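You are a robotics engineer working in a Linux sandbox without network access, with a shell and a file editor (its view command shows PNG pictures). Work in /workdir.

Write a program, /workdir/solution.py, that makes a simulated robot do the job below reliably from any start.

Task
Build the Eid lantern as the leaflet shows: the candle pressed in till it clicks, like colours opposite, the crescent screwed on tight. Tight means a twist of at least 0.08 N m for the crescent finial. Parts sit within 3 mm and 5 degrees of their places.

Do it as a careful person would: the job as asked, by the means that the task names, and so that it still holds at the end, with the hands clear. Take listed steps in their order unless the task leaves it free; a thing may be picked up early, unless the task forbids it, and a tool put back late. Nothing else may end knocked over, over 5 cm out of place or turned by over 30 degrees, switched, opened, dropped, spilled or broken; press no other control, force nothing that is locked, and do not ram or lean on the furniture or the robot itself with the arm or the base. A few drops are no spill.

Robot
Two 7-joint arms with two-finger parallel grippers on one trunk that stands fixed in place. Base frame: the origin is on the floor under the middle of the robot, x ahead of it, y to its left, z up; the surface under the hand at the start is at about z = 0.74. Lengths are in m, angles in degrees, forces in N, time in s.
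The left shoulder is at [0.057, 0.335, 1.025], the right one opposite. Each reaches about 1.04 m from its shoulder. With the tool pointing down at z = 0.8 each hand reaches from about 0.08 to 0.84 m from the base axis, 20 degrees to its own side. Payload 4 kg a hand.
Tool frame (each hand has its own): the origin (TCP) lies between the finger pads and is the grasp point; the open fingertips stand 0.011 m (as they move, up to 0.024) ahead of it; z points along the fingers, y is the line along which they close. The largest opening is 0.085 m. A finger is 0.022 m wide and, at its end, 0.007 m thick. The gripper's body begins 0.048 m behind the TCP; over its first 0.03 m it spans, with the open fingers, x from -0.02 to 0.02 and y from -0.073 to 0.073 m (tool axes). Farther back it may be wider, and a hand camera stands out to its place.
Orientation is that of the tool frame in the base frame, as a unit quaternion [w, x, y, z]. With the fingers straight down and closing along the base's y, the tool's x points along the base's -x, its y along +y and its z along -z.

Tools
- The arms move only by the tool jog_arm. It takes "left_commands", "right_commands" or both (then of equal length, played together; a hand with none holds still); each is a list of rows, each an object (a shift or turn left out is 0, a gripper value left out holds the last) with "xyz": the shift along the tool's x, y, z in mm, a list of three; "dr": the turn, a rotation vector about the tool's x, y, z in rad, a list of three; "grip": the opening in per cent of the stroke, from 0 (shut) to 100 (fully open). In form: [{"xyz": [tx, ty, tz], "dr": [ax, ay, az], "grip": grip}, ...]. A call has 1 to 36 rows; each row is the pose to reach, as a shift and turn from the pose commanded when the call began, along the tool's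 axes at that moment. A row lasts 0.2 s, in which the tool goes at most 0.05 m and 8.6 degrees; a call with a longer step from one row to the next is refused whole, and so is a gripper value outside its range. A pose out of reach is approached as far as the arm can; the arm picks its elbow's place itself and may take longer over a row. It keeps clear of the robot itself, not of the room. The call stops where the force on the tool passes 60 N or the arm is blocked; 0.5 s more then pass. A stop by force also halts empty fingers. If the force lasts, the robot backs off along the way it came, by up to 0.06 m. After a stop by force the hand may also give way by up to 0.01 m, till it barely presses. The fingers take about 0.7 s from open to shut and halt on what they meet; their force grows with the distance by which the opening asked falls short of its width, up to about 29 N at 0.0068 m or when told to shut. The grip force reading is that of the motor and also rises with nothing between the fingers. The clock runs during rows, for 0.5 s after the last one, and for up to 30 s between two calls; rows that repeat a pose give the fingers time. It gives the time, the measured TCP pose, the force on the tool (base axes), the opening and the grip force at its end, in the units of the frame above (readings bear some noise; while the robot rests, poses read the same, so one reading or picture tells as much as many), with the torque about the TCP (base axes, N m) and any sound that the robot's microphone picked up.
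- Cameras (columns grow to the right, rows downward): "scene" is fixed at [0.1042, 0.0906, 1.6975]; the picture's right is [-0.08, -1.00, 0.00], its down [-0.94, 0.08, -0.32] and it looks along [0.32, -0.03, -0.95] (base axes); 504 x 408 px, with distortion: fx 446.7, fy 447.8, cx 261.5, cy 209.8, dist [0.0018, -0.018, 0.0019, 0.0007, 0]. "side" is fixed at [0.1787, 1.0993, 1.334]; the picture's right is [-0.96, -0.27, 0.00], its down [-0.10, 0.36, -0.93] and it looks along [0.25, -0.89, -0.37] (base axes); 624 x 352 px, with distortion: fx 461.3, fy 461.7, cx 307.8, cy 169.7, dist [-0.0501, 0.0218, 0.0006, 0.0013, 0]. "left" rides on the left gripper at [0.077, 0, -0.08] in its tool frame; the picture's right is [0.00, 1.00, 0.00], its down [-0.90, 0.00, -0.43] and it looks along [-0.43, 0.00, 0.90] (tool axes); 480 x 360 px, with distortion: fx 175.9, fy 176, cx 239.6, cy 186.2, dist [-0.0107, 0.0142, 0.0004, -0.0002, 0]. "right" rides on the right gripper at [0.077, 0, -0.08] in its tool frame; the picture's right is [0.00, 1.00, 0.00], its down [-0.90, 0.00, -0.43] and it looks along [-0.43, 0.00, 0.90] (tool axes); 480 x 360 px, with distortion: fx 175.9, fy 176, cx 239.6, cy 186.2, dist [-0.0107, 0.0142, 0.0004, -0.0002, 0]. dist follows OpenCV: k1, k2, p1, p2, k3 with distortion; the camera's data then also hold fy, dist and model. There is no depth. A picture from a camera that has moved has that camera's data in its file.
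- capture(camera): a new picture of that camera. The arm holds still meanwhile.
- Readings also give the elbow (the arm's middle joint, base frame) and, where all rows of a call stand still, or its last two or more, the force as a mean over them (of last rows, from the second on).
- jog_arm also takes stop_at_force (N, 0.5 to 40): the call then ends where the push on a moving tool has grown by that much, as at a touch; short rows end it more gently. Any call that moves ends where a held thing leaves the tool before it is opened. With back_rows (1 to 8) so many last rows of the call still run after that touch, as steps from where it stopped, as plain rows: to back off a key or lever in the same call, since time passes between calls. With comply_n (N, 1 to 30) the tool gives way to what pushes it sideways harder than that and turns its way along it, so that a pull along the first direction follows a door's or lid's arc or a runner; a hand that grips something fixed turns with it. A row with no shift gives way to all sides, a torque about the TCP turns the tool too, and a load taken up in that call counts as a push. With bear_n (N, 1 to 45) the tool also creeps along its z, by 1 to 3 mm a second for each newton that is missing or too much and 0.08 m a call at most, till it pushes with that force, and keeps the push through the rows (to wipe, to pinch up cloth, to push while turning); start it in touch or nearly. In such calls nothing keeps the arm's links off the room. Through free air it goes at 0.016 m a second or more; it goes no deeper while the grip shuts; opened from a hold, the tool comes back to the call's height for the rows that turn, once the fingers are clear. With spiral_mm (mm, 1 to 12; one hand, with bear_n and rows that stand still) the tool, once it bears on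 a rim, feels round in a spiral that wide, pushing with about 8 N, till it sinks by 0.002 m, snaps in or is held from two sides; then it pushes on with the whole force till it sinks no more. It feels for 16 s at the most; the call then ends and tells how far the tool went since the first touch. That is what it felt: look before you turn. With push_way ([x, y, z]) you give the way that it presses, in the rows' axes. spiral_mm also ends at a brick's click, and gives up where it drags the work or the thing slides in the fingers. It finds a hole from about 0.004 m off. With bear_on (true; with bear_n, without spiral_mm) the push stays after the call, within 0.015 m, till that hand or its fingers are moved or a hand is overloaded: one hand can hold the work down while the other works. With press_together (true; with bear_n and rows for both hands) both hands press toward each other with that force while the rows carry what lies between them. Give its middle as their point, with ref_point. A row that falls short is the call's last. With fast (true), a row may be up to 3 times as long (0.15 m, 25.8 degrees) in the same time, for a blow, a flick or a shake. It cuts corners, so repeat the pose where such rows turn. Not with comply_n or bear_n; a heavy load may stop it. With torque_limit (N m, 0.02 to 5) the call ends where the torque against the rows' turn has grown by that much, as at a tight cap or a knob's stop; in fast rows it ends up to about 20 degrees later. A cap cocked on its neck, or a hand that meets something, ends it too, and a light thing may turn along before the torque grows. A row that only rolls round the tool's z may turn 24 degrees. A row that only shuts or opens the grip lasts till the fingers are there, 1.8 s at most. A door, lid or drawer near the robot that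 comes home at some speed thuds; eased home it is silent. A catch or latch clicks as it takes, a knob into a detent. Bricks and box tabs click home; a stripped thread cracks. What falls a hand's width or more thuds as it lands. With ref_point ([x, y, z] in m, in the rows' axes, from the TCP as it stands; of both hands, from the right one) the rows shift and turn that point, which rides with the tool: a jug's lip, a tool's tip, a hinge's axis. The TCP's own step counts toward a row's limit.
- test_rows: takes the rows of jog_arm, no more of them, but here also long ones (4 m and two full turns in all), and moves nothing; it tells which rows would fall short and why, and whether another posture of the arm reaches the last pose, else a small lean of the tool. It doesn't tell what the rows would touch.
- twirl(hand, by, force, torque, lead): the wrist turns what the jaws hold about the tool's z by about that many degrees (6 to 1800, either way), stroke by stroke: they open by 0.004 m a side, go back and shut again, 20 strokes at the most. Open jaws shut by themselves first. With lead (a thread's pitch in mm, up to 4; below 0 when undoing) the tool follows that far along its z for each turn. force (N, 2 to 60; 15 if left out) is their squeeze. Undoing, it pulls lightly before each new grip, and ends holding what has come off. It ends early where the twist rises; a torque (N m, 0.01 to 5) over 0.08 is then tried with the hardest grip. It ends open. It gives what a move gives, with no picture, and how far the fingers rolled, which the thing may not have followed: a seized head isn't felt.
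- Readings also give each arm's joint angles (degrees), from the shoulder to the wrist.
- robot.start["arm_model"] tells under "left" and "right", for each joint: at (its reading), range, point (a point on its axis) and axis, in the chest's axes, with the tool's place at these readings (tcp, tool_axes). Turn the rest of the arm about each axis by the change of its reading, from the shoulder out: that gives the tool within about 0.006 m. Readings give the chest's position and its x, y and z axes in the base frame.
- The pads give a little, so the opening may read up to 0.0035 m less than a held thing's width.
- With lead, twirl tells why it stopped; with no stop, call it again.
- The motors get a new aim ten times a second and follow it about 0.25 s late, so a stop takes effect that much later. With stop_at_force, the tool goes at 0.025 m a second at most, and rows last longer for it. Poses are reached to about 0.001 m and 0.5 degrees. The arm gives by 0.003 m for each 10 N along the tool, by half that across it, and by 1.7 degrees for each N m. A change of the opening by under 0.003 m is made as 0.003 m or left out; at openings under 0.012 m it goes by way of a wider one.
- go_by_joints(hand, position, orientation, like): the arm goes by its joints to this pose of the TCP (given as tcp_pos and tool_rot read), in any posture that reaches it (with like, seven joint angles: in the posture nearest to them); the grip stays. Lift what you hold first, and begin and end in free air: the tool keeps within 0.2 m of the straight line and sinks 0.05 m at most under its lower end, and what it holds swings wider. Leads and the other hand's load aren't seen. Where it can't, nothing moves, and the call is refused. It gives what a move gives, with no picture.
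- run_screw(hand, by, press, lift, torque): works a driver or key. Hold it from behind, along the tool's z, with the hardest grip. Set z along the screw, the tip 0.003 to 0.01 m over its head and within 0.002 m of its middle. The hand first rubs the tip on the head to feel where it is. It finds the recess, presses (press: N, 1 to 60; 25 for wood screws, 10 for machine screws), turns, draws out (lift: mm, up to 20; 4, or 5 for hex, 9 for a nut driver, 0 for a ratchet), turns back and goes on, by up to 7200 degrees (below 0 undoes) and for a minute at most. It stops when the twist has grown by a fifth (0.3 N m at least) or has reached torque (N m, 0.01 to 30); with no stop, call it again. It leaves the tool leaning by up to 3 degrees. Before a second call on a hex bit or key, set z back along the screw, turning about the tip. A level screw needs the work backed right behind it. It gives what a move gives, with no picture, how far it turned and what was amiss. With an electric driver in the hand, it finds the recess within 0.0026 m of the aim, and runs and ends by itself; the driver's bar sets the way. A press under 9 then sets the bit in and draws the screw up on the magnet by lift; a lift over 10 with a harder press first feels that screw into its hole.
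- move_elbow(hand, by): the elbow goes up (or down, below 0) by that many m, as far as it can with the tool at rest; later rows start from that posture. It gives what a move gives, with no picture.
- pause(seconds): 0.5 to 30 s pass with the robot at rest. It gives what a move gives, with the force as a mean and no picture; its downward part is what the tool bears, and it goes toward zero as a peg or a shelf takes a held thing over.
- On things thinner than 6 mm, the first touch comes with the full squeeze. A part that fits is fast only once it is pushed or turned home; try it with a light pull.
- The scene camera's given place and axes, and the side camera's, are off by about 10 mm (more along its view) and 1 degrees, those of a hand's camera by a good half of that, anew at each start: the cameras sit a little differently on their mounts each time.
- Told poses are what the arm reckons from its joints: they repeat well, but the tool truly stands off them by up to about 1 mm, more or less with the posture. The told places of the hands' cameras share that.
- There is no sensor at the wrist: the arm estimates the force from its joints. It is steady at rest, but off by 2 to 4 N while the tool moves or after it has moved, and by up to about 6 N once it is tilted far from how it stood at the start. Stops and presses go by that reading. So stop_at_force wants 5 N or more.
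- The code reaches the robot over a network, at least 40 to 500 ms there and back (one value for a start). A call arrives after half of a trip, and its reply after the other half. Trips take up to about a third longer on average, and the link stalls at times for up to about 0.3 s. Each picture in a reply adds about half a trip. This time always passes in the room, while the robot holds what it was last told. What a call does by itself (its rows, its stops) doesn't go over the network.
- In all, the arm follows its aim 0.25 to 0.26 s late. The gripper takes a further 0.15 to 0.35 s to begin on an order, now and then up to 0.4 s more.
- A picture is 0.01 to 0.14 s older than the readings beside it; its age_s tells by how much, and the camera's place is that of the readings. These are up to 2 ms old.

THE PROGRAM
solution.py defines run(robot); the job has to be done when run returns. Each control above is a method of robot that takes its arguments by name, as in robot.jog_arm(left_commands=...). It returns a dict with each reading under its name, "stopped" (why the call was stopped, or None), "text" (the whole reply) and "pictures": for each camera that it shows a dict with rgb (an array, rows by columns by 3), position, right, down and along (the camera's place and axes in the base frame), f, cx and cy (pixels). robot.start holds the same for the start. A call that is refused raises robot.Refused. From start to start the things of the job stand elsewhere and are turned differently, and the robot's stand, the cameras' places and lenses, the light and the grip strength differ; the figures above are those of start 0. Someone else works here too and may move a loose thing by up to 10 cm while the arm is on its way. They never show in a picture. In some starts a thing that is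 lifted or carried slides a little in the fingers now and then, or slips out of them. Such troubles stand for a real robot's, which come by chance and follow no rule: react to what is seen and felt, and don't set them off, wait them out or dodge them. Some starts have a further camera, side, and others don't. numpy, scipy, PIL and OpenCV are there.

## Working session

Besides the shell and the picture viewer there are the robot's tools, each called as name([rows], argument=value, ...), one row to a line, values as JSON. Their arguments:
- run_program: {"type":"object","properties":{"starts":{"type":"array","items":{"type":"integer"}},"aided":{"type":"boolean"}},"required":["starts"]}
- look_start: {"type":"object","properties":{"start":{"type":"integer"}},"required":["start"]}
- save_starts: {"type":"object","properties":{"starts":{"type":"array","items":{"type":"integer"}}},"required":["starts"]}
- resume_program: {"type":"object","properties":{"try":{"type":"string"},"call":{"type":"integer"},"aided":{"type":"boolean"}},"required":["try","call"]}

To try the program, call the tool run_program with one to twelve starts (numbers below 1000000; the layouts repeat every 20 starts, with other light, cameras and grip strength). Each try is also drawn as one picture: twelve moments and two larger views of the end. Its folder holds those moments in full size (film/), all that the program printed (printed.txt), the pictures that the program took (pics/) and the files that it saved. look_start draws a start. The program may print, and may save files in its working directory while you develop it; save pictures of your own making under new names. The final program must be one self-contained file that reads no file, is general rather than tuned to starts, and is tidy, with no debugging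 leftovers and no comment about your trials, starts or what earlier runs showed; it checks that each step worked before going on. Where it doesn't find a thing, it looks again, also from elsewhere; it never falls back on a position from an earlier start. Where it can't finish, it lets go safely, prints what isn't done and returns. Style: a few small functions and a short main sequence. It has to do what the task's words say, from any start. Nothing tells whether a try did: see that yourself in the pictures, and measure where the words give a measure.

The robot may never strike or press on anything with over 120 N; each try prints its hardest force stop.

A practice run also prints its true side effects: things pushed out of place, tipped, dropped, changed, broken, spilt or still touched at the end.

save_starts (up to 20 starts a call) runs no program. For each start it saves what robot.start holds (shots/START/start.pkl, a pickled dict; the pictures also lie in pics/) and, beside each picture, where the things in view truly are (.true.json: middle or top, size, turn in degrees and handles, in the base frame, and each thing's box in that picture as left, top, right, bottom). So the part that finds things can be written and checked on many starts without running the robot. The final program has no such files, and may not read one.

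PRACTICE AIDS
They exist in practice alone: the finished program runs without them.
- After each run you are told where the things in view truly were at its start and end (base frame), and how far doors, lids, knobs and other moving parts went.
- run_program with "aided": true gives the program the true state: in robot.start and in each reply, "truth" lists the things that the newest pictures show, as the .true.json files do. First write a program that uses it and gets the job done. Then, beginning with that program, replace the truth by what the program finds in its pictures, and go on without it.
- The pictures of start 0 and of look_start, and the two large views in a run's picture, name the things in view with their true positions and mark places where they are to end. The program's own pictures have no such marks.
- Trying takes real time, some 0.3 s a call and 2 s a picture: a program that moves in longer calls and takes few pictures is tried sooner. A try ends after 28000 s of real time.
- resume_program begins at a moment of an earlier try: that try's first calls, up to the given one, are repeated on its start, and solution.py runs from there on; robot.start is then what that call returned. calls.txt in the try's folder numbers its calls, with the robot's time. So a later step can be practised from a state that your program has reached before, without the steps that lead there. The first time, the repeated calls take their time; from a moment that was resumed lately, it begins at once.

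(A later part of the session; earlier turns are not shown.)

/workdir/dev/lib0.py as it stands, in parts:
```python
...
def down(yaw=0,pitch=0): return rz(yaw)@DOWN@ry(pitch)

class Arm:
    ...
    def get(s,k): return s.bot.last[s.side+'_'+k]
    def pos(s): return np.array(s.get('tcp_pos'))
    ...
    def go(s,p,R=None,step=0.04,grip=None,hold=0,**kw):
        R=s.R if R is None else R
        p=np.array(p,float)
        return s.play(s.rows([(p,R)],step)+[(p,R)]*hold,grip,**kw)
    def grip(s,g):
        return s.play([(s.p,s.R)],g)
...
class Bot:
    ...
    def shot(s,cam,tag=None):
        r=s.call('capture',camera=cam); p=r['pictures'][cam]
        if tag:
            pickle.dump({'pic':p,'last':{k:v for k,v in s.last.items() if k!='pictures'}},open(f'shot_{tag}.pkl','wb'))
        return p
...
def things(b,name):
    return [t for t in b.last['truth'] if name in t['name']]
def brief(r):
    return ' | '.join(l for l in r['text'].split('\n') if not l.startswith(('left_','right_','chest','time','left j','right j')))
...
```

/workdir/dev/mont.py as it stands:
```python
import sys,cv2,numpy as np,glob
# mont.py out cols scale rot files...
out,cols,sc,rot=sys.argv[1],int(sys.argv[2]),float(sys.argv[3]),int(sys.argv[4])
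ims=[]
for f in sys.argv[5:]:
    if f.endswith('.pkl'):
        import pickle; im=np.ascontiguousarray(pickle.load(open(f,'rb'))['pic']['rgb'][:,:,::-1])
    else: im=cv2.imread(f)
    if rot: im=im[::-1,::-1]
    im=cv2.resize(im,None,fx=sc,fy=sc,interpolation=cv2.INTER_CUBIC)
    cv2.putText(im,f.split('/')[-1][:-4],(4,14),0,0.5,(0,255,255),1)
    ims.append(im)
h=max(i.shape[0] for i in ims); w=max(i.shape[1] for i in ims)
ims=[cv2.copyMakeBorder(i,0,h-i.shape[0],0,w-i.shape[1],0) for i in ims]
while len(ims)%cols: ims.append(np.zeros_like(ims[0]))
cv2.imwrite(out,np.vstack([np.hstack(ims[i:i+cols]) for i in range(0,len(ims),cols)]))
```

run_program(starts=[0], aided=true)

```text
start 0: the program ran to its end; ended at 161 s after 175 calls; force stops 0; side effects: none; picture: runs/004_start0/film.png
truly, at the start (base frame, m): corner post middle [0.472, 0.277, 0.812], turned -90.0 degrees; corner post middle [0.472, 0.212, 0.812], turned -90.0 degrees; corner post middle [0.542, 0.277, 0.812], turned -90.0 degrees; corner post middle [0.542, 0.212, 0.812], turned -90.0 degrees; red window pane middle [0.472, -0.163, 0.797], turned -90.0 degrees; blue window pane middle [0.472, -0.263, 0.797], turned -90.0 degrees; red window pane middle [0.542, -0.263, 0.797], turned -90.0 degrees; blue window pane middle [0.542, -0.163, 0.797], turned -90.0 degrees; lantern roof middle [0.336, 0.188, 0.778], turned 121.0 degrees; battery candle middle [0.364, 0.05, 0.764], turned 23.0 degrees; crescent finial middle [0.326, -0.139, 0.759], turned 94.0 degrees; lantern jig middle [0.427, 0.007, 0.751], turned -90.0 degrees; lantern base middle [0.467, 0.007, 0.759], turned -90.0 degrees; leaflet middle [0.77, -0.041, 0.873], turned -104.0 degrees
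truly, at the end (base frame, m): corner post middle [0.508, 0.048, 0.816], turned -90.0 degrees; corner post middle [0.508, -0.034, 0.816], turned -91.0 degrees; corner post middle [0.427, 0.048, 0.816], turned -90.0 degrees; corner post middle [0.427, -0.034, 0.816], turned -90.0 degrees; red window pane middle [0.472, -0.163, 0.797], turned -90.0 degrees; blue window pane middle [0.472, -0.263, 0.797], turned -90.0 degrees; red window pane middle [0.542, -0.263, 0.797], turned -90.0 degrees; blue window pane middle [0.542, -0.163, 0.797], turned -90.0 degrees; lantern roof middle [0.336, 0.188, 0.778], turned 121.0 degrees; battery candle middle [0.468, 0.007, 0.785], turned 26.0 degrees; crescent finial middle [0.326, -0.137, 0.759], turned 94.0 degrees; lantern base middle [0.468, 0.007, 0.759], turned -90.0 degrees; lantern jig middle [0.427, 0.007, 0.751], turned -90.0 degrees; leaflet middle [0.77, -0.041, 0.873], turned -104.0 degrees
cmd [0.4261 0.0478 0.8724] is [0.4267 0.0473 0.8725] F [-1.4, 0.7, 1.8] T [0.04, -0.29, 0.09] open 0.0159 28.5 J [9.4, 40.1, -45.1, 96.9, 32.8, 57.1, 113.8]

press left t 149.7 cmd [0.4261 0.0478 0.8704] is [0.4267 0.0475 0.8707] F [-0.7, -0.6, 1.7] T [0.22, -0.2, 0.12] open 0.0159 28.5 J [9.5, 40.2, -45.0, 97.0, 32.9, 56.8, 113.7]

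press left t 150.5 cmd [0.4261 0.0478 0.8684] is [0.4263 0.0475 0.8697] F [-1.2, -0.1, 2.8] T [0.18, -0.1, 0.1] open 0.0159 28.9 J [9.5, 40.3, -44.9, 97.1, 33.0, 56.7, 113.7]

press left t 151.3 cmd [0.4261 0.0478 0.8664] is [0.4263 0.0473 0.8673] F [-0.9, 0.3, 3.2] T [0.1, -0.05, 0.12] open 0.0159 28.7 J [9.6, 40.5, -44.8, 97.2, 33.2, 56.4, 113.5]

press left t 152.1 cmd [0.4261 0.0478 0.8644] is [0.4262 0.0475 0.8651] F [-0.5, 0.5, 1.1] T [0.03, 0.0, 0.16] open 0.0159 29.0 J [9.6, 40.7, -44.7, 97.4, 33.3, 56.1, 113.4]

press left t 152.9 cmd [0.4261 0.0478 0.8624] is [0.4262 0.0474 0.8628] F [0.1, -1.4, 1.3] T [0.31, 0.03, 0.2] open 0.0159 28.8 J [9.8, 40.8, -44.5, 97.6, 33.5, 55.7, 113.2]

press left t 153.7 cmd [0.4261 0.0478 0.8604] is [0.4262 0.0472 0.8608] F [-1.1, -0.1, 1.0] T [0.15, -0.21, 0.17] open 0.0159 28.4 J [9.9, 41.0, -44.4, 97.7, 33.7, 55.5, 113.0]

press left t 154.5 cmd [0.4261 0.0478 0.8584] is [0.4263 0.0473 0.8587] F [-1.7, -0.7, 2.1] T [0.22, -0.11, 0.18] open 0.0159 28.8 J [9.9, 41.2, -44.2, 97.8, 33.8, 55.3, 112.9]

press left t 155.3 cmd [0.4261 0.0478 0.8564] is [0.4263 0.0473 0.8587] F [-2.3, 0.0, 5.9] T [0.26, -0.09, 0.19] open 0.0159 28.8 J [10.0, 41.2, -44.2, 97.8, 33.9, 55.3, 112.9]

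press left t 156.1 cmd [0.4261 0.0478 0.8544] is [0.4263 0.0472 0.8587] F [-2.9, 0.7, 9.7] T [0.3, -0.04, 0.18] open 0.0159 28.6 J [10.1, 41.2, -44.2, 97.7, 33.9, 55.3, 112.9]

press left t 156.9 cmd [0.4261 0.0478 0.8524] is [0.4264 0.047  0.8587] F [-3.7, 1.5, 14.0] T [0.36, 0.0, 0.18] open 0.0159 28.8 J [10.1, 41.2, -44.2, 97.6, 33.9, 55.4, 112.9]

[{'name': 'corner post', 'centre': [0.508, 0.048, 0.816], 'size': [0.016, 0.016, 0.128], 'yaw': -90.0, 'tilt': 0, 'foot_top_z': [0.752, 0.88]}, {'name': 'corner post', 'centre': [0.508, -0.034, 0.816], 'size': [0.016, 0.016, 0.128], 'yaw': -91.0, 'tilt': 0, 'foot_top_z': [0.752, 0.88]}, {'name': 'corner post', 'centre': [0.427, 0.048, 0.816], 'size': [0.016, 0.016, 0.128], 'yaw': -90.0, 'tilt': 0, 'foot_top_z': [0.752, 0.88]}, {'name': 'corner post', 'centre': [0.427, -0.034, 0.816], 'size': [0.016, 0.016, 0.128], 'yaw': -90.0, 'tilt': 0, 'foot_top_z': [0.752, 0.88]}]
```

```bash
cd /workdir; r=runs/004_start0; grep -v '^$' $r/printed.txt | cut -c1-150 | sed 's/ J \[.*//' ; python3 dev/mont.py v/a.png 3 1.4 1 $r/shot_{c0,c1,c2,c3,c4,p0a,p0b,p0c,p0d}.pkl; python3 dev/mont.py v/b.png 2 2 1 $r/shot_{p1c,p3b,p3c,p3e}.pkl
```

```text
   err [0.2 0.7 0.5] [ 0.    0.11 -0.11]
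   err [ 0.1 -0.3 -0.6] [-0.11  0.11 -0.11]
   err [ 0.2 -0.1  0.7] [ 0.23 -0.34  0.34]
   err [-0.9  0.5 -0.3] [-0.11  0.11 -0.11]
grip right t 11.0 cmd [0.3636 0.0508 0.7783] is [0.3635 0.0501 0.7784] F [1.9, 2.2, 0.5] T [-0.43, 0.46, -0.06] open 0.0376 28.8
lift right t 12.3 cmd [0.364 0.05  0.83 ] is [0.364  0.0495 0.8303] F [0.9, 0.1, -0.6] T [-0.09, 0.16, 0.01] open 0.0376 28.6
   err [-0.5 -0.1  0. ] [ 0.    0.11 -0.23]
   err [1.2 0.6 0.5] [0.   0.11 0.34]
   err [-0.4  0.5 -0.6] [-0.11 -0.46 -0.23]
   err [-0.3 -0.5  0.6] [0.   0.11 0.34]
[{'name': 'battery candle', 'centre': [0.469, 0.006, 0.794], 'size': [0.038, 0.038, 0.037], 'yaw': 26.0, 'tilt': 1, 'foot_top_z': [0.775, 0.813]}]
 right t 17.6 cmd [0.467  0.0075 0.8105] is [0.4674 0.0067 0.8105] F [1.8, -0.7, -3.0] T [0.0, 0.23, -0.16] open 0.0376 28.6
press right t 18.5 cmd [0.467  0.0075 0.809 ] is [0.4676 0.0067 0.8094] F [1.6, -0.8, -2.5] T [-0.05, 0.15, -0.12] open 0.0376 28.3
press right t 19.3 cmd [0.467  0.0075 0.8075] is [0.4668 0.007  0.8073] F [1.6, -1.2, -1.0] T [-0.02, 0.23, -0.06] open 0.0376 28.4
press right t 20.1 cmd [0.467  0.0075 0.806 ] is [0.4672 0.0066 0.8056] F [1.8, -1.5, -1.2] T [0.09, 0.23, -0.1] open 0.0376 28.4
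press right t 20.9 cmd [0.467  0.0075 0.8045] is [0.4669 0.0069 0.8046] F [1.4, -1.3, -0.6] T [0.13, 0.28, -0.1] open 0.0376 28.9
press right t 21.7 cmd [0.467  0.0075 0.803 ] is [0.4666 0.007  0.8027] F [0.9, -1.3, -0.6] T [0.15, 0.16, -0.02] open 0.0376 28.2
press right t 22.5 cmd [0.467  0.0075 0.8015] is [0.4666 0.0072 0.8026] F [1.1, -1.4, 1.5] T [0.09, 0.18, -0.02] open 0.0376 28.0
press right t 23.3 cmd [0.467  0.0075 0.8   ] is [0.4666 0.0072 0.8025] F [0.9, -1.9, 3.7] T [0.1, 0.23, -0.01] open 0.0376 28.7
press right t 24.1 cmd [0.467  0.0075 0.7985] is [0.4667 0.0073 0.8024] F [0.3, -2.6, 7.1] T [0.1, 0.26, -0.02] open 0.0376 28.7
press right t 24.9 cmd [0.467  0.0075 0.797 ] is [0.4667 0.0074 0.8023] F [-0.3, -3.2, 9.2] T [0.06, 0.26, -0.03] open 0.0376 28.1
press right t 25.7 cmd [0.467  0.0075 0.7955] is [0.4666 0.0074 0.8022] F [-0.4, -2.5, 10.6] T [0.08, 0.26, -0.02] open 0.0376 28.5
press right t 26.5 cmd [0.467  0.0075 0.794 ] is [0.4665 0.0074 0.8018] F [-1.8, -4.4, 14.5] T [0.01, 0.24, -0.02] open 0.0376 28.8
press right t 27.3 cmd [0.467  0.0075 0.7925] is [0.4662 0.0074 0.8008] F [-1.9, -3.0, 14.3] T [-0.08, 0.31, -0.02] open 0.0376 28.4
heard: snap
press right t 28.1 cmd [0.467  0.0075 0.791 ] is [0.4663 0.0075 0.8008] F [-4.3, -5.1, 18.4] T [-0.09, 0.36, -0.03] open 0.0376 28.4
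press right t 28.9 cmd [0.467  0.0075 0.7895] is [0.4663 0.0075 0.8008] F [-4.7, -5.6, 20.2] T [-0.1, 0.36, -0.03] open 0.0376 28.8
[{'name': 'battery candle', 'centre': [0.468, 0.007, 0.785], 'size': [0.038, 0.038, 0.037], 'yaw': 26.0, 'tilt': 0, 'foot_top_z': [0.766, 0.803]}]
[{'name': 'battery candle', 'centre': [0.467, 0.007, 0.785], 'size': [0.038, 0.038, 0.037], 'yaw': 26.0, 'tilt': 0, 'foot_top_z': [0.766, 0.803]}]
   err [-0.1  0.3  0. ] [ 0.    0.11 -0.23]
   err [-0.2  0.4 -0.1] [ 0.   -0.23  0.34]
   err [-0.4 -1.2  0.1] [ 0.    0.11 -0.23]
   err [1.  0.5 0.1] [0.   0.23 0.23]
at left t 40.4 cmd [0.4723 0.212  0.8551] is [0.4723 0.2114 0.8552] F [-1.8, 0.3, 3.0] T [0.11, -0.29, -0.09] open 0.0344 0.0
grip left t 42.0 cmd [0.4723 0.212  0.8551] is [0.4722 0.2114 0.8551] F [-1.9, 0.3, 3.0] T [0.1, -0.3, -0.1] open 0.0159 29.0
lift left t 43.2 cmd [0.472 0.212 0.885] is [0.4715 0.2121 0.8849] F [-0.2, 0.1, -0.3] T [0.02, -0.01, -0.17] open 0.0159 28.6
   err [-0.7  0.2 -0.1] [0.   0.   0.11]
   err [0.7 0.4 0.2] [ 0.   -0.11  0.  ]
   err [-0.6 -0.5  0. ] [ 0.   -0.11  0.  ]
   err [0.7 0.4 0.3] [ 0.   -0.11  0.  ]
 left t 51.2 cmd [ 0.5071 -0.0325  0.8774] is [ 0.5073 -0.0324  0.8779] F [-0.1, 2.0, 1.7] T [-0.24, -0.02, -0.11] open 0.0159 28.9
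[{'name': 'corner post', 'centre': [0.472, 0.277, 0.812], 'size': [0.016, 0.016, 0.128], 'yaw': -90.0, 'tilt': 0, 'foot_top_z': [0.748, 0.876]}, {'nam
press left t 52.3 cmd [ 0.5071 -0.0325  0.8754] is [ 0.5073 -0.0322  0.8754] F [-0.7, 0.3, 3.2] T [0.0, -0.14, -0.04] open 0.0159 28.7
press left t 53.0 cmd [ 0.5071 -0.0325  0.8734] is [ 0.5072 -0.0324  0.8736] F [-0.7, 2.2, 2.1] T [-0.26, -0.18, -0.02] open 0.0159 28.9
press left t 53.8 cmd [ 0.5071 -0.0325  0.8714] is [ 0.5069 -0.0328  0.8715] F [-1.2, 0.2, 2.4] T [-0.16, -0.24, -0.02] open 0.0159 29.2
press left t 54.6 cmd [ 0.5071 -0.0325  0.8694] is [ 0.5075 -0.0333  0.87  ] F [-0.9, -0.4, 3.5] T [-0.15, -0.17, -0.01] open 0.0159 28.4
press left t 55.4 cmd [ 0.5071 -0.0325  0.8674] is [ 0.5069 -0.0331  0.8668] F [-2.3, -1.7, 0.7] T [-0.13, -0.19, -0.01] open 0.0159 28.3
press left t 56.2 cmd [ 0.5071 -0.0325  0.8654] is [ 0.5073 -0.0334  0.8663] F [-2.2, -1.6, 1.6] T [0.0, -0.26, 0.0] open 0.0159 28.6
press left t 57.0 cmd [ 0.5071 -0.0325  0.8634] is [ 0.5074 -0.033   0.8645] F [-0.4, -1.1, 2.5] T [-0.3, -0.02, 0.03] open 0.0159 28.9
press left t 57.8 cmd [ 0.5071 -0.0325  0.8614] is [ 0.5072 -0.0328  0.8617] F [-1.8, -1.1, 0.3] T [-0.38, -0.23, 0.06] open 0.0159 29.0
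press left t 58.6 cmd [ 0.5071 -0.0325  0.8594] is [ 0.5073 -0.0332  0.8595] F [-1.3, 0.3, 1.7] T [-0.32, -0.14, 0.02] open 0.0159 28.9
press left t 59.4 cmd [ 0.5071 -0.0325  0.8574] is [ 0.5072 -0.033   0.8592] F [-1.6, -0.4, 4.3] T [-0.25, -0.11, 0.03] open 0.0159 29.0
press left t 60.2 cmd [ 0.5071 -0.0325  0.8554] is [ 0.5074 -0.0333  0.8591] F [-1.3, 1.2, 7.1] T [-0.24, 0.06, 0.02] open 0.0159 28.7
press left t 61.0 cmd [ 0.5071 -0.0325  0.8534] is [ 0.5075 -0.0332  0.8591] F [-1.9, 1.1, 10.0] T [-0.23, 0.11, 0.02] open 0.0159 28.8
[{'name': 'corner post', 'centre': [0.472, 0.277, 0.812], 'size': [0.016, 0.016, 0.128], 'yaw': -90.0, 'tilt': 0, 'foot_top_z': [0.748, 0.876]}, {'nam
   err [0.3 0.8 0.6] [ 0.11 -0.11  0.  ]
   err [-0.9 -0.3 -1. ] [0.11 0.   0.  ]
   err [ 0.6 -0.2  0.4] [0.11 0.   0.  ]
   err [-1.  -0.1  0.3] [-0.46  0.11  0.  ]
at left t 71.0 cmd [0.541  0.2122 0.8553] is [0.5409 0.2116 0.8556] F [-0.4, -0.3, 0.8] T [0.12, 0.03, 0.02] open 0.034 0.0
grip left t 72.5 cmd [0.541  0.2122 0.8553] is [0.5411 0.2125 0.8559] F [-0.4, 0.3, 0.3] T [0.05, -0.04, 0.01] open 0.0159 28.8
lift left t 73.7 cmd [0.542 0.212 0.885] is [0.542  0.2122 0.8855] F [-0.5, -0.5, -0.9] T [0.16, -0.04, -0.13] open 0.0159 29.3
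   err [-0.4  0.1 -0.3] [0.11 0.   0.  ]
   err [-0.2  0.3  0.1] [0.11 0.   0.  ]
   err [-0.2  0.2  0.1] [0.11 0.   0.  ]
   err [ 0.3 -0.1 -0.1] [-0.46  0.    0.  ]
 left t 83.3 cmd [ 0.4265 -0.0325  0.8768] is [ 0.4266 -0.0328  0.8769] F [0.7, -0.9, 2.0] T [0.23, 0.08, -0.01] open 0.0159 28.4
[{'name': 'corner post', 'centre': [0.472, 0.277, 0.812], 'size': [0.016, 0.016, 0.128], 'yaw': -90.0, 'tilt': 0, 'foot_top_z': [0.748, 0.876]}, {'nam
press left t 84.2 cmd [ 0.4265 -0.0325  0.8748] is [ 0.4268 -0.0328  0.8746] F [1.3, 0.2, 2.8] T [0.12, 0.14, 0.04] open 0.0159 28.9
press left t 85.0 cmd [ 0.4265 -0.0325  0.8728] is [ 0.4266 -0.0325  0.8727] F [-1.0, -0.2, 2.4] T [0.14, -0.15, 0.08] open 0.0159 28.5
press left t 85.8 cmd [ 0.4265 -0.0325  0.8708] is [ 0.4269 -0.0328  0.8716] F [-0.9, -0.7, 2.0] T [0.22, -0.11, 0.1] open 0.0159 28.6
press left t 86.6 cmd [ 0.4265 -0.0325  0.8688] is [ 0.4262 -0.0331  0.8699] F [-0.9, 0.1, 4.5] T [-0.05, 0.12, 0.1] open 0.0159 28.7
press left t 87.4 cmd [ 0.4265 -0.0325  0.8668] is [ 0.426  -0.0331  0.8663] F [-1.5, -0.7, 2.9] T [0.04, 0.07, 0.12] open 0.0159 28.8
press left t 88.2 cmd [ 0.4265 -0.0325  0.8648] is [ 0.4264 -0.0333  0.8656] F [-2.6, -0.2, 3.8] T [0.04, 0.15, 0.11] open 0.0159 28.5
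press left t 89.0 cmd [ 0.4265 -0.0325  0.8628] is [ 0.4261 -0.0333  0.8636] F [-1.5, 0.5, 3.5] T [-0.01, 0.2, 0.08] open 0.0159 28.6
press left t 89.8 cmd [ 0.4265 -0.0325  0.8608] is [ 0.4261 -0.0331  0.8613] F [-1.2, 0.0, 3.1] T [-0.16, 0.27, 0.09] open 0.0159 29.0
press left t 90.6 cmd [ 0.4265 -0.0325  0.8588] is [ 0.4263 -0.0331  0.8596] F [-1.6, 0.0, 4.6] T [-0.14, 0.1, 0.08] open 0.0159 29.3
press left t 91.4 cmd [ 0.4265 -0.0325  0.8568] is [ 0.4266 -0.0333  0.8596] F [-2.9, 1.3, 8.0] T [-0.11, 0.17, 0.06] open 0.0159 28.2
press left t 92.2 cmd [ 0.4265 -0.0325  0.8548] is [ 0.4263 -0.0334  0.8596] F [-2.6, 1.7, 11.1] T [-0.05, 0.19, 0.07] open 0.0159 28.4
press left t 93.0 cmd [ 0.4265 -0.0325  0.8528] is [ 0.4266 -0.0334  0.8596] F [-3.7, 1.8, 14.2] T [-0.06, 0.25, 0.07] open 0.0159 28.7
[{'name': 'corner post', 'centre': [0.472, 0.277, 0.812], 'size': [0.016, 0.016, 0.128], 'yaw': -90.0, 'tilt': 0, 'foot_top_z': [0.748, 0.876]}, {'nam
   err [0.  1.4 0.6] [ 0.23 -0.23  0.  ]
   err [ 0.  -1.1  0.1] [ 0.23 -0.11  0.  ]
   err [-0.6 -0.3 -0.1] [-0.34  0.46  0.  ]
   err [ 0.3  0.5 -0.6] [-0.34 -0.11  0.  ]
at left t 103.3 cmd [0.4717 0.2775 0.855 ] is [0.4716 0.277  0.8546] F [0.3, 0.9, 1.8] T [0.01, 0.06, -0.01] open 0.034 0.0
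grip left t 104.6 cmd [0.4717 0.2775 0.855 ] is [0.4716 0.2771 0.8547] F [0.2, 0.8, 1.8] T [0.04, 0.05, -0.01] open 0.0159 29.0
lift left t 106.0 cmd [0.472 0.277 0.885] is [0.4718 0.2769 0.885 ] F [0.6, 0.6, -0.4] T [0.06, 0.03, -0.15] open 0.0159 28.9
   err [-0.6 -0.1 -0.2] [ 0.23 -0.11  0.  ]
   err [ 0.3  0.9 -0.4] [-0.34 -0.11  0.  ]
   err [ 0.3 -0.1 -0.5] [ 0.34  0.34 -0.11]
   err [-0.5 -0.2  1.2] [-0.34 -0.34  0.  ]
 left t 115.4 cmd [0.5065 0.0475 0.8771] is [0.507  0.0472 0.8777] F [-1.7, 1.5, -0.6] T [-0.16, -0.38, -0.05] open 0.0159 29.0
[{'name': 'corner post', 'centre': [0.508, 0.047, 0.835], 'size': [0.016, 0.016, 0.128], 'yaw': -90.0, 'tilt': 0, 'foot_top_z': [0.771, 0.899]}, {'nam
press left t 116.3 cmd [0.5065 0.0475 0.8751] is [0.5068 0.0474 0.8751] F [-0.1, 2.3, 0.9] T [-0.24, -0.16, 0.01] open 0.0159 28.8
press left t 117.2 cmd [0.5065 0.0475 0.8731] is [0.5069 0.0472 0.8735] F [0.1, 1.0, 0.4] T [-0.05, -0.11, 0.09] open 0.0159 29.0
press left t 118.0 cmd [0.5065 0.0475 0.8711] is [0.5069 0.0474 0.8718] F [0.7, 1.6, 0.2] T [-0.1, -0.04, 0.08] open 0.0159 29.0
press left t 118.7 cmd [0.5065 0.0475 0.8691] is [0.5072 0.0476 0.8696] F [-0.1, 0.8, 4.1] T [0.15, -0.21, 0.14] open 0.0159 28.9
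press left t 119.5 cmd [0.5065 0.0475 0.8671] is [0.5072 0.0469 0.8683] F [-1.0, 2.0, 5.5] T [0.25, -0.3, 0.11] open 0.0159 28.7
press left t 120.3 cmd [0.5065 0.0475 0.8651] is [0.5071 0.0473 0.8654] F [-1.0, 1.1, 2.6] T [0.2, -0.3, 0.16] open 0.0159 28.9
press left t 121.1 cmd [0.5065 0.0475 0.8631] is [0.5074 0.0473 0.8634] F [-0.3, 0.6, 2.3] T [0.09, -0.19, 0.16] open 0.0159 29.2
press left t 121.9 cmd [0.5065 0.0475 0.8611] is [0.5073 0.0474 0.8609] F [-0.6, 2.3, 2.5] T [-0.25, -0.28, 0.15] open 0.0159 28.6
press left t 122.7 cmd [0.5065 0.0475 0.8591] is [0.5073 0.0473 0.8601] F [-0.8, 2.0, 1.3] T [-0.22, -0.26, 0.2] open 0.0159 28.0
press left t 123.5 cmd [0.5065 0.0475 0.8571] is [0.5072 0.0472 0.8586] F [-0.8, 2.2, 3.9] T [-0.07, -0.16, 0.16] open 0.0159 28.7
press left t 124.3 cmd [0.5065 0.0475 0.8551] is [0.5073 0.0471 0.8586] F [-1.3, 2.7, 7.5] T [-0.04, -0.08, 0.15] open 0.0159 28.7
press left t 125.1 cmd [0.5065 0.0475 0.8531] is [0.5074 0.047  0.8585] F [-1.9, 3.3, 10.8] T [0.0, -0.02, 0.15] open 0.0159 28.9
[{'name': 'corner post', 'centre': [0.508, 0.048, 0.816], 'size': [0.016, 0.016, 0.128], 'yaw': -90.0, 'tilt': 0, 'foot_top_z': [0.752, 0.88]}, {'name
   err [-0.5  0.6  1.3] [ 0.11 -0.11  0.  ]
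   err [-0.2 -0.4 -0.9] [0.11 0.   0.  ]
   err [-0.3  0.5  0.2] [ 0.11 -0.11  0.  ]
   err [ 0.3 -0.5  0.1] [-0.46  0.    0.  ]
at left t 135.5 cmd [0.5413 0.2772 0.8557] is [0.5415 0.2767 0.855 ] F [-0.6, 0.1, -0.1] T [0.1, -0.16, -0.04] open 0.034 0.0
grip left t 137.1 cmd [0.5413 0.2772 0.8557] is [0.5414 0.2766 0.8549] F [-0.7, 0.1, -0.1] T [0.1, -0.16, -0.04] open 0.0159 29.0
lift left t 138.3 cmd [0.542 0.277 0.885] is [0.5423 0.276  0.8839] F [-0.3, 0.4, -0.2] T [0.06, -0.14, -0.15] open 0.0159 28.8
   err [-0.1  0.2 -0.5] [0.11 0.   0.  ]
   err [-0.2  0.2 -0.5] [0.11 0.   0.  ]
   err [-0.3  0.1  0.9] [0.11 0.   0.  ]
   err [-0.3  0.3 -0.5] [-0.46  0.    0.  ]
 left t 147.0 cmd [0.4261 0.0478 0.8764] is [0.427  0.0475 0.8771] F [-1.2, 0.6, 1.5] T [0.1, -0.26, -0.02] open 0.0159 28.4
[{'name': 'corner post', 'centre': [0.508, 0.048, 0.816], 'size': [0.016, 0.016, 0.128], 'yaw': -90.0, 'tilt': 0, 'foot_top_z': [0.752, 0.88]}, {'name
press left t 147.9 cmd [0.4261 0.0478 0.8744] is [0.4266 0.0473 0.8748] F [-1.0, 0.5, 1.8] T [0.08, -0.28, 0.06] open 0.0159 28.9
press left t 148.7 cmd [0.4261 0.0478 0.8724] is [0.4267 0.0473 0.8725] F [-1.4, 0.7, 1.8] T [0.04, -0.29, 0.09] open 0.0159 28.5
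press left t 149.7 cmd [0.4261 0.0478 0.8704] is [0.4267 0.0475 0.8707] F [-0.7, -0.6, 1.7] T [0.22, -0.2, 0.12] open 0.0159 28.5
press left t 150.5 cmd [0.4261 0.0478 0.8684] is [0.4263 0.0475 0.8697] F [-1.2, -0.1, 2.8] T [0.18, -0.1, 0.1] open 0.0159 28.9
press left t 151.3 cmd [0.4261 0.0478 0.8664] is [0.4263 0.0473 0.8673] F [-0.9, 0.3, 3.2] T [0.1, -0.05, 0.12] open 0.0159 28.7
press left t 152.1 cmd [0.4261 0.0478 0.8644] is [0.4262 0.0475 0.8651] F [-0.5, 0.5, 1.1] T [0.03, 0.0, 0.16] open 0.0159 29.0
press left t 152.9 cmd [0.4261 0.0478 0.8624] is [0.4262 0.0474 0.8628] F [0.1, -1.4, 1.3] T [0.31, 0.03, 0.2] open 0.0159 28.8
press left t 153.7 cmd [0.4261 0.0478 0.8604] is [0.4262 0.0472 0.8608] F [-1.1, -0.1, 1.0] T [0.15, -0.21, 0.17] open 0.0159 28.4
press left t 154.5 cmd [0.4261 0.0478 0.8584] is [0.4263 0.0473 0.8587] F [-1.7, -0.7, 2.1] T [0.22, -0.11, 0.18] open 0.0159 28.8
press left t 155.3 cmd [0.4261 0.0478 0.8564] is [0.4263 0.0473 0.8587] F [-2.3, 0.0, 5.9] T [0.26, -0.09, 0.19] open 0.0159 28.8
press left t 156.1 cmd [0.4261 0.0478 0.8544] is [0.4263 0.0472 0.8587] F [-2.9, 0.7, 9.7] T [0.3, -0.04, 0.18] open 0.0159 28.6
press left t 156.9 cmd [0.4261 0.0478 0.8524] is [0.4264 0.047  0.8587] F [-3.7, 1.5, 14.0] T [0.36, 0.0, 0.18] open 0.0159 28.8
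[{'name': 'corner post', 'centre': [0.508, 0.048, 0.816], 'size': [0.016, 0.016, 0.128], 'yaw': -90.0, 'tilt': 0, 'foot_top_z': [0.752, 0.88]}, {'name
```

View /workdir/v/a.png

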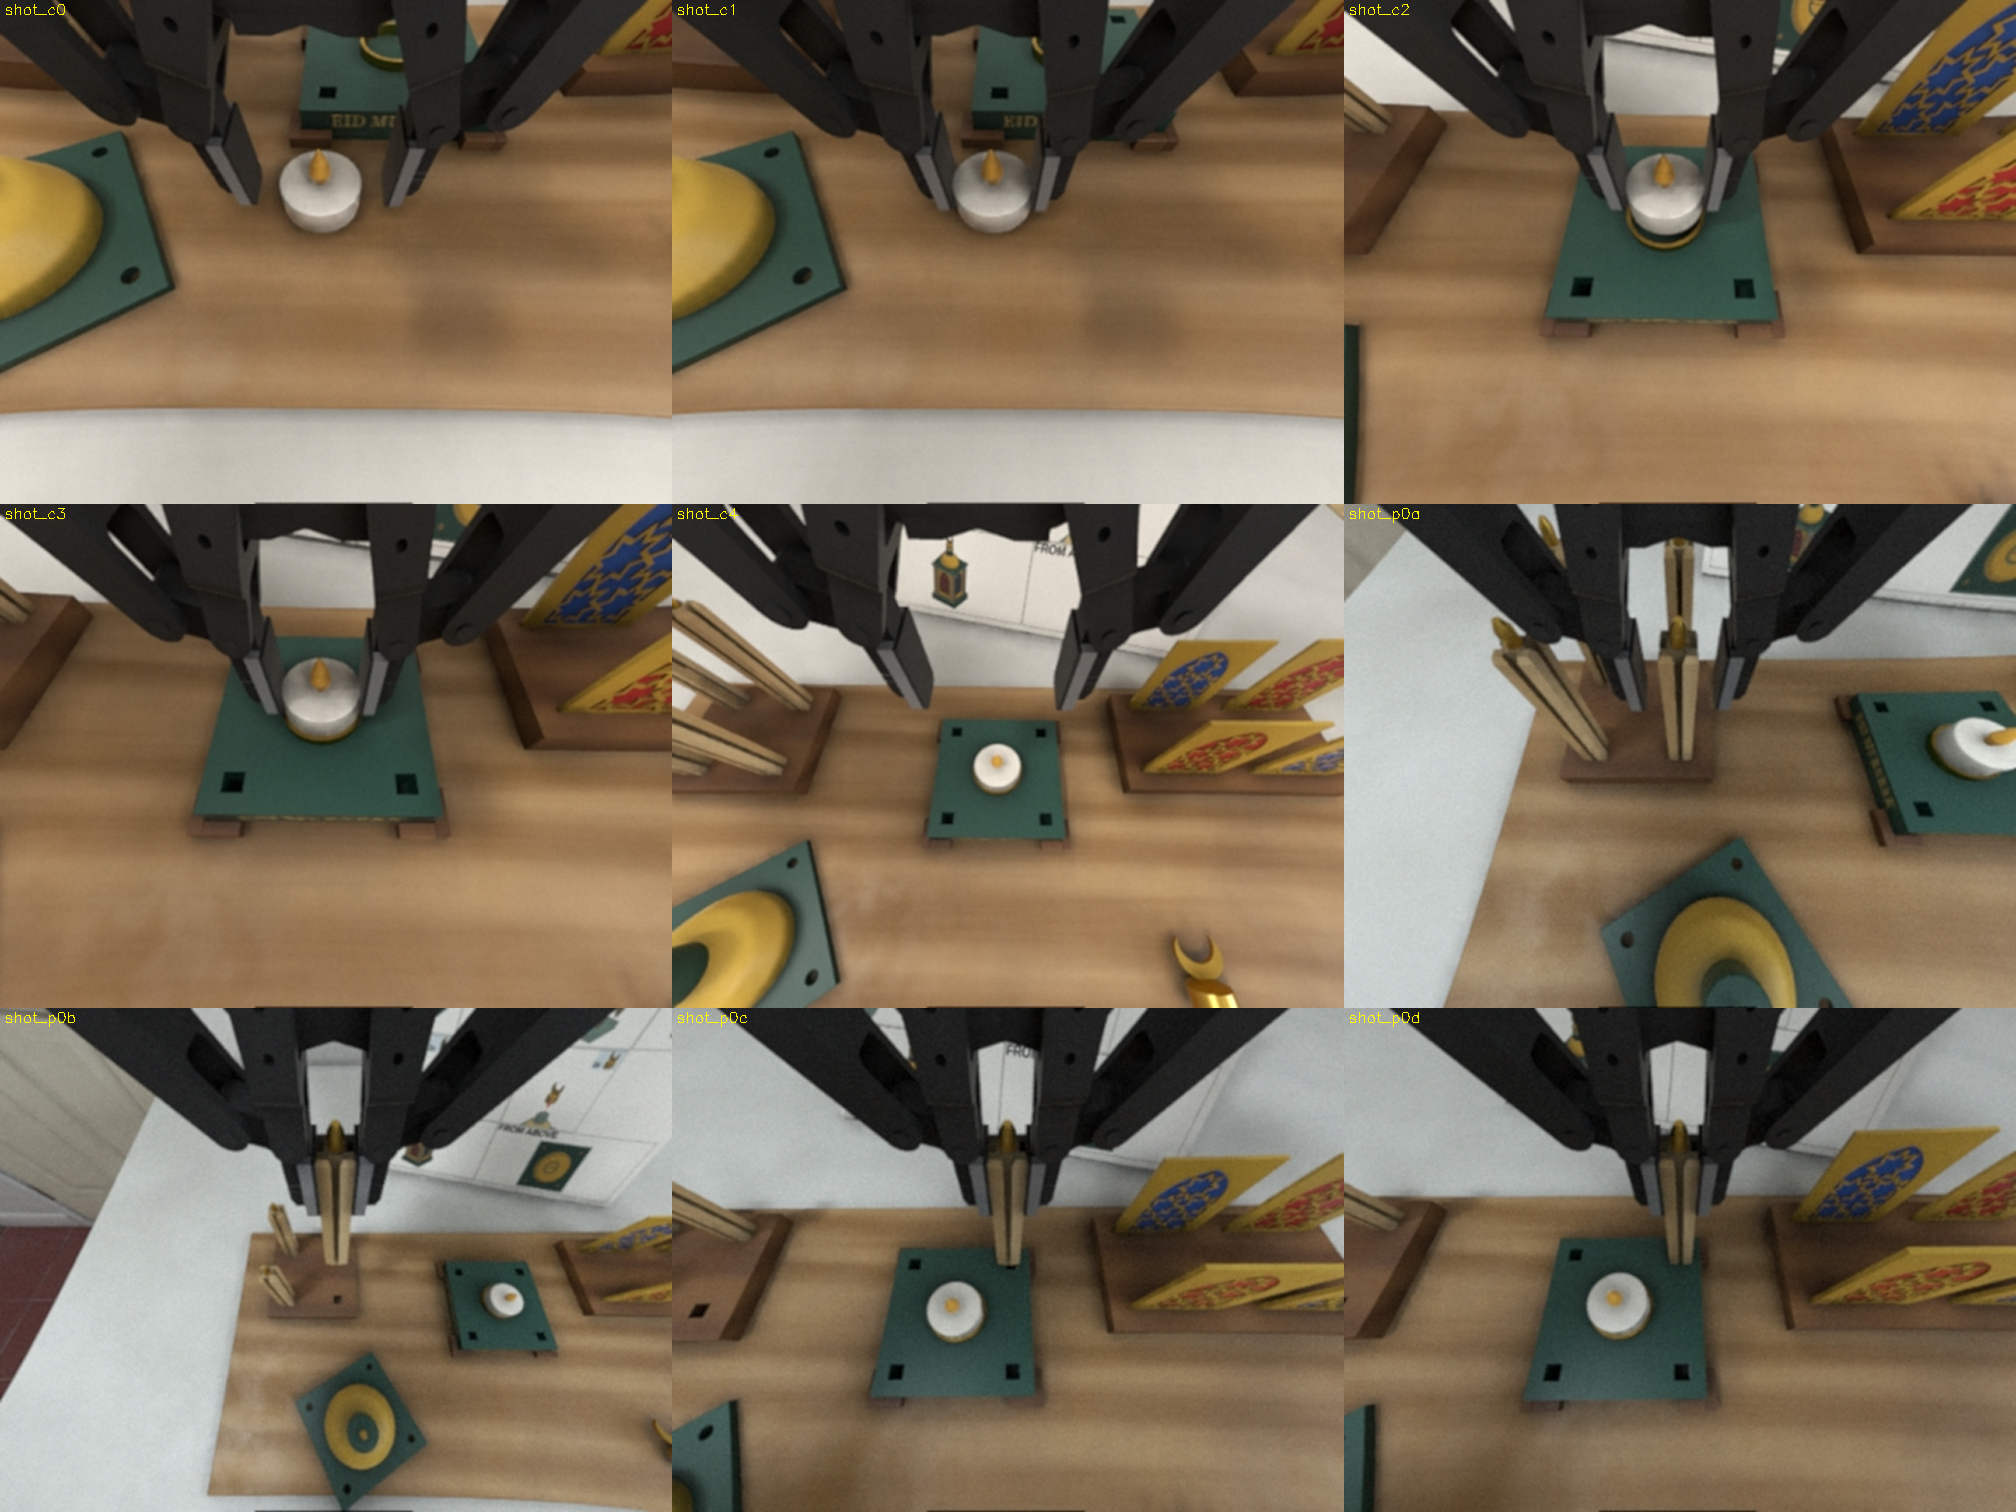

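View /workdir/v/b.png

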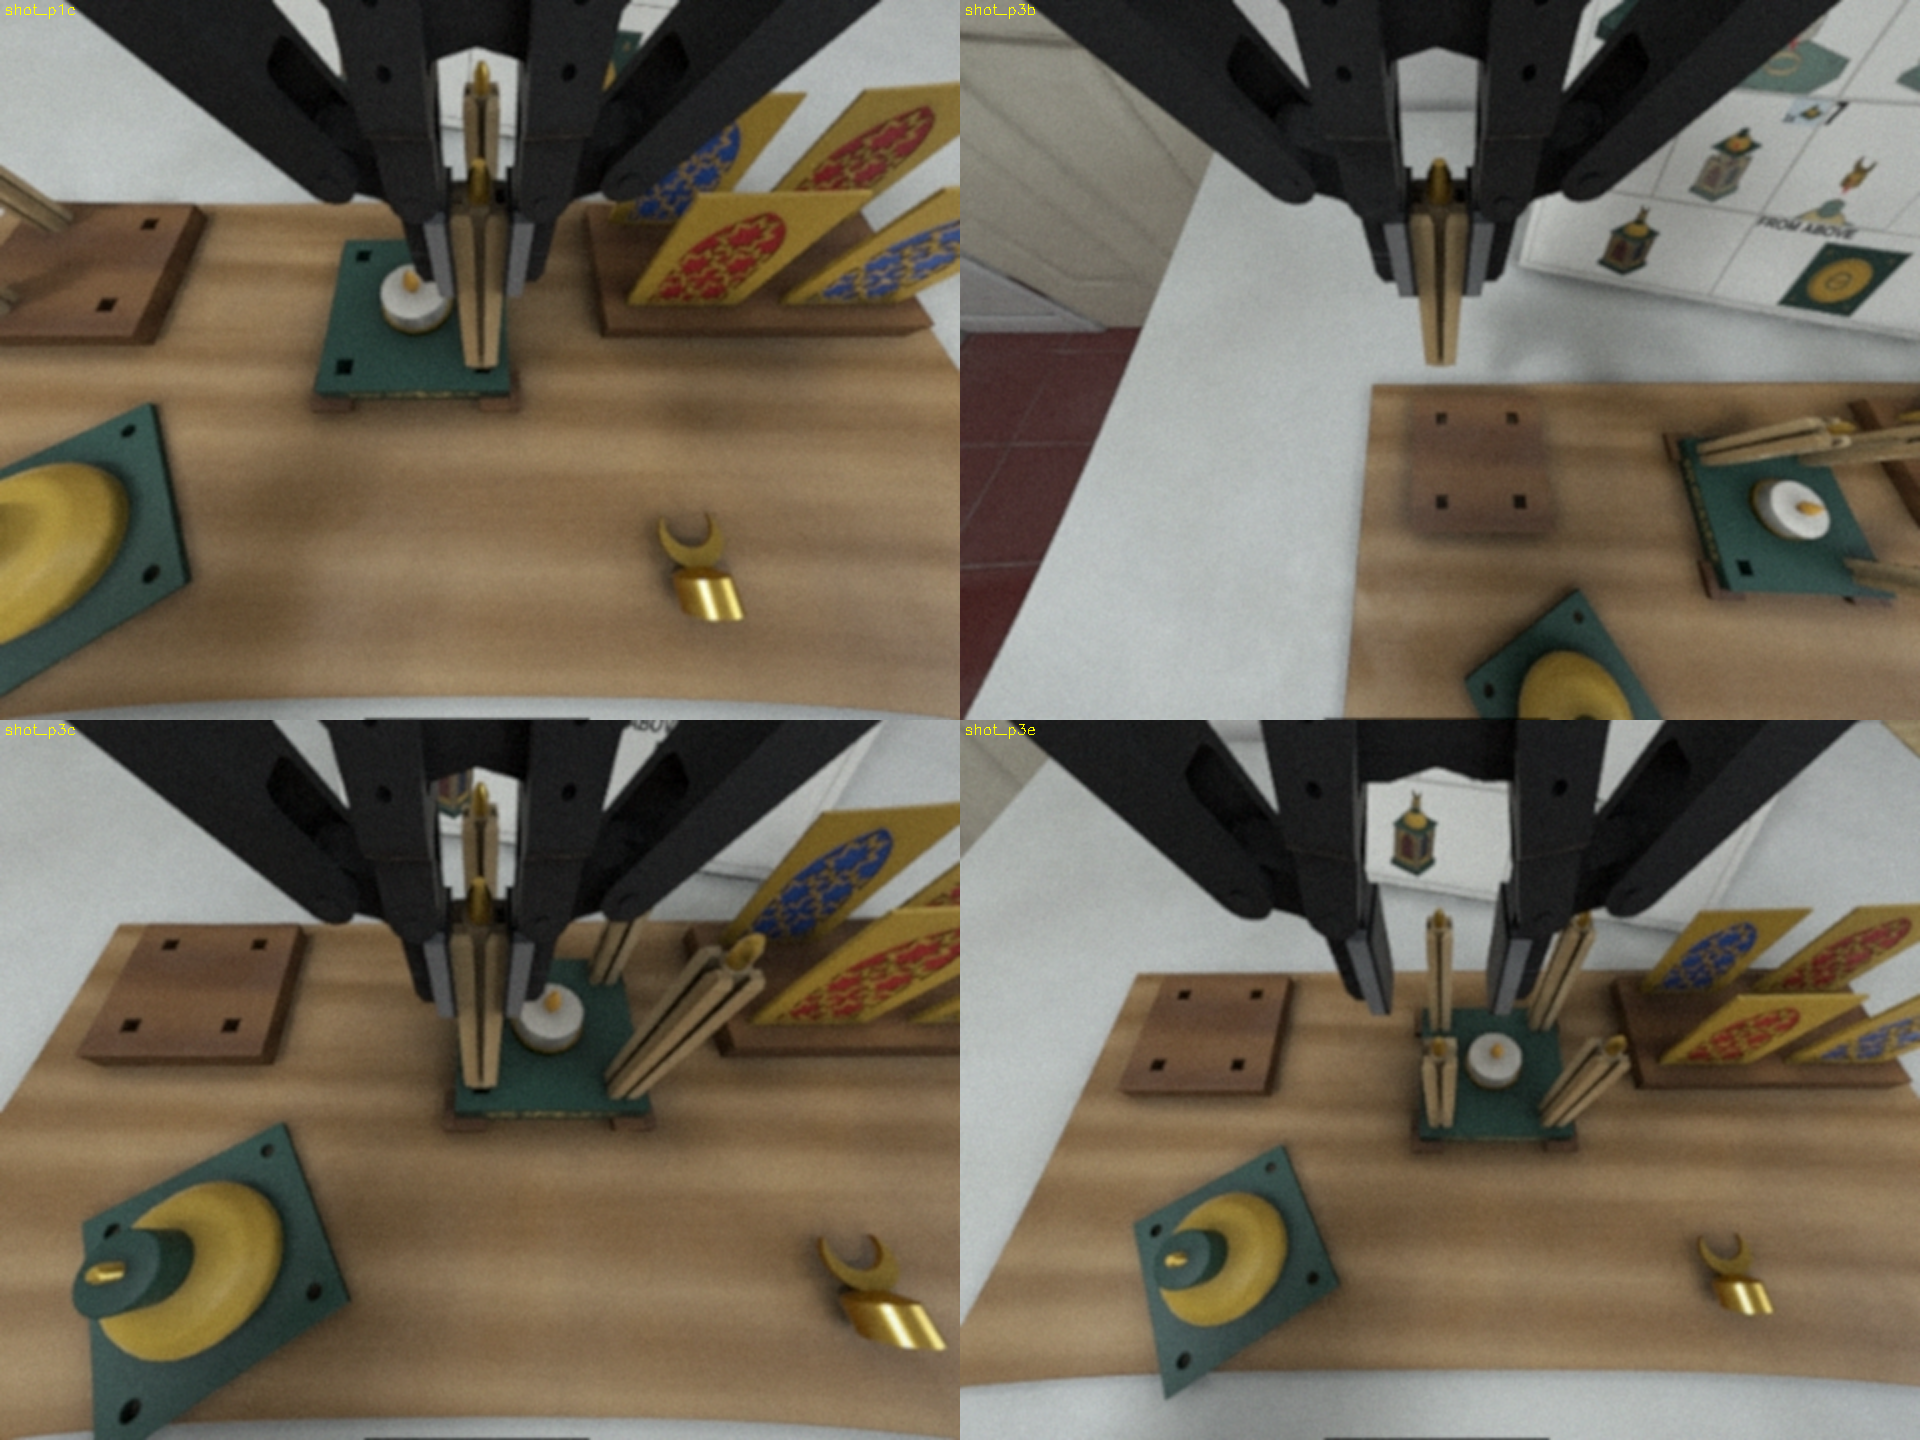

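```bash
cd /workdir; tail -3 runs/004_start0/calls.txt; cat >> dev/lib0.py <<'E'
def tr(b,name):
    print('  TRUE',[(t['name'][:4],t['centre'],t['yaw'],t['tilt']) for t in things(b,name)])
def sh(A,tag=''):
    print(tag,'cmd',(A.p*1000).round(1),'is',(A.pos()*1000).round(1),'F',A.get('contact_force'),'T',A.get('torque'),'o',A.get('opening'),'j7',A.get('joint angles')[6],brief(A.bot.last))
E
cat > dev/e4.py <<'E'
def run(robot):
    b=Bot(robot); L,R=b.L,b.Rr
    base=np.array([0.4675,0.007,0.759])
    L.go([0.43,0.05,0.97]); L.go([0.4,0.33,1.0])
    jobs=[((0.472,-0.163),(0.0405,0),-90,-90),((0.542,-0.263),(-0.0405,0),-90,-90),((0.542,-0.163),(0,0.0405),-90,0),((0.472,-0.263),(0,-0.0405),-90,0)]
    for k,(q,d,y0,y1) in enumerate(jobs):
        Y=down(y0)
        R.go([q[0],q[1],0.99],Y,grip=25); R.go([q[0],q[1],0.88],Y)
        p=np.array([q[0],q[1],0.848]); R.go(p,Y,step=0.01); sh(R,'at'); b.shot('right',f'n{k}a')
        R.grip(0); sh(R,'grip')
        R.go(p+[0,0,0.03],step=0.01); sh(R,'lift'); R.go(p+[0,0,0.15]); b.shot('right',f'n{k}b')
        p=np.array([base[0]+d[0],base[1]+d[1],0.98]); Y=down(y1)
        R.go(p+[0,0,0.02],Y); R.go(p,Y,step=0.005); b.shot('right',f'n{k}c'); sh(R,'above'); tr(b,'pane')
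        for i in range(9):
            r=R.go(R.p-[0,0,0.003]); sh(R,'press')
            if R.get('contact_force')[2]>8: break
        else:
            b.shot('right',f'n{k}d')
            r=R.go([p[0],p[1],0.86],stop_at_force=8); sh(R,'down'); print(r['text'])
        b.shot('right',f'n{k}e')
        R.grip(25); R.go(R.p+[0,0,0.06]); b.shot('right',f'n{k}f'); tr(b,'pane'); tr(b,'post')
        R.go(p+[0,0,0.01])
    R.go([0.45,-0.25,1.0],down(0))
    q=np.array([0.336,0.188,0.80]); Y=down(31-90)
    L.go([q[0],q[1],0.95],Y,grip=65); L.go(q+[0,0,0.03]); L.go(q+[0,0,0.006],step=0.01); sh(L,'roof'); b.shot('left','r0')
    L.grip(0); sh(L,'grip'); b.shot('left','r1')
    L.go([q[0],q[1],0.97]); b.shot('left','r2'); Y=down(-90)
    p=np.array([base[0],base[1],0.946]); L.go(p+[0,0,0.025],Y); L.go(p,Y,step=0.005); sh(L,'above'); b.shot('left','r3'); tr(b,'roof')
    for i in range(12):
        r=L.go(L.p-[0,0,0.002]); sh(L,'press')
        if L.get('contact_force')[2]>12: break
    b.shot('left','r4'); L.grip(65); L.go(L.p+[0,0,0.05]); b.shot('left','r5'); tr(b,'roof'); b.shot('side','side')
E
cat dev/lib0.py dev/e4.py > solution.py
```

```text
173 158.6 s jog_arm
174 160.6 s jog_arm
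175 160.7 s capture
```

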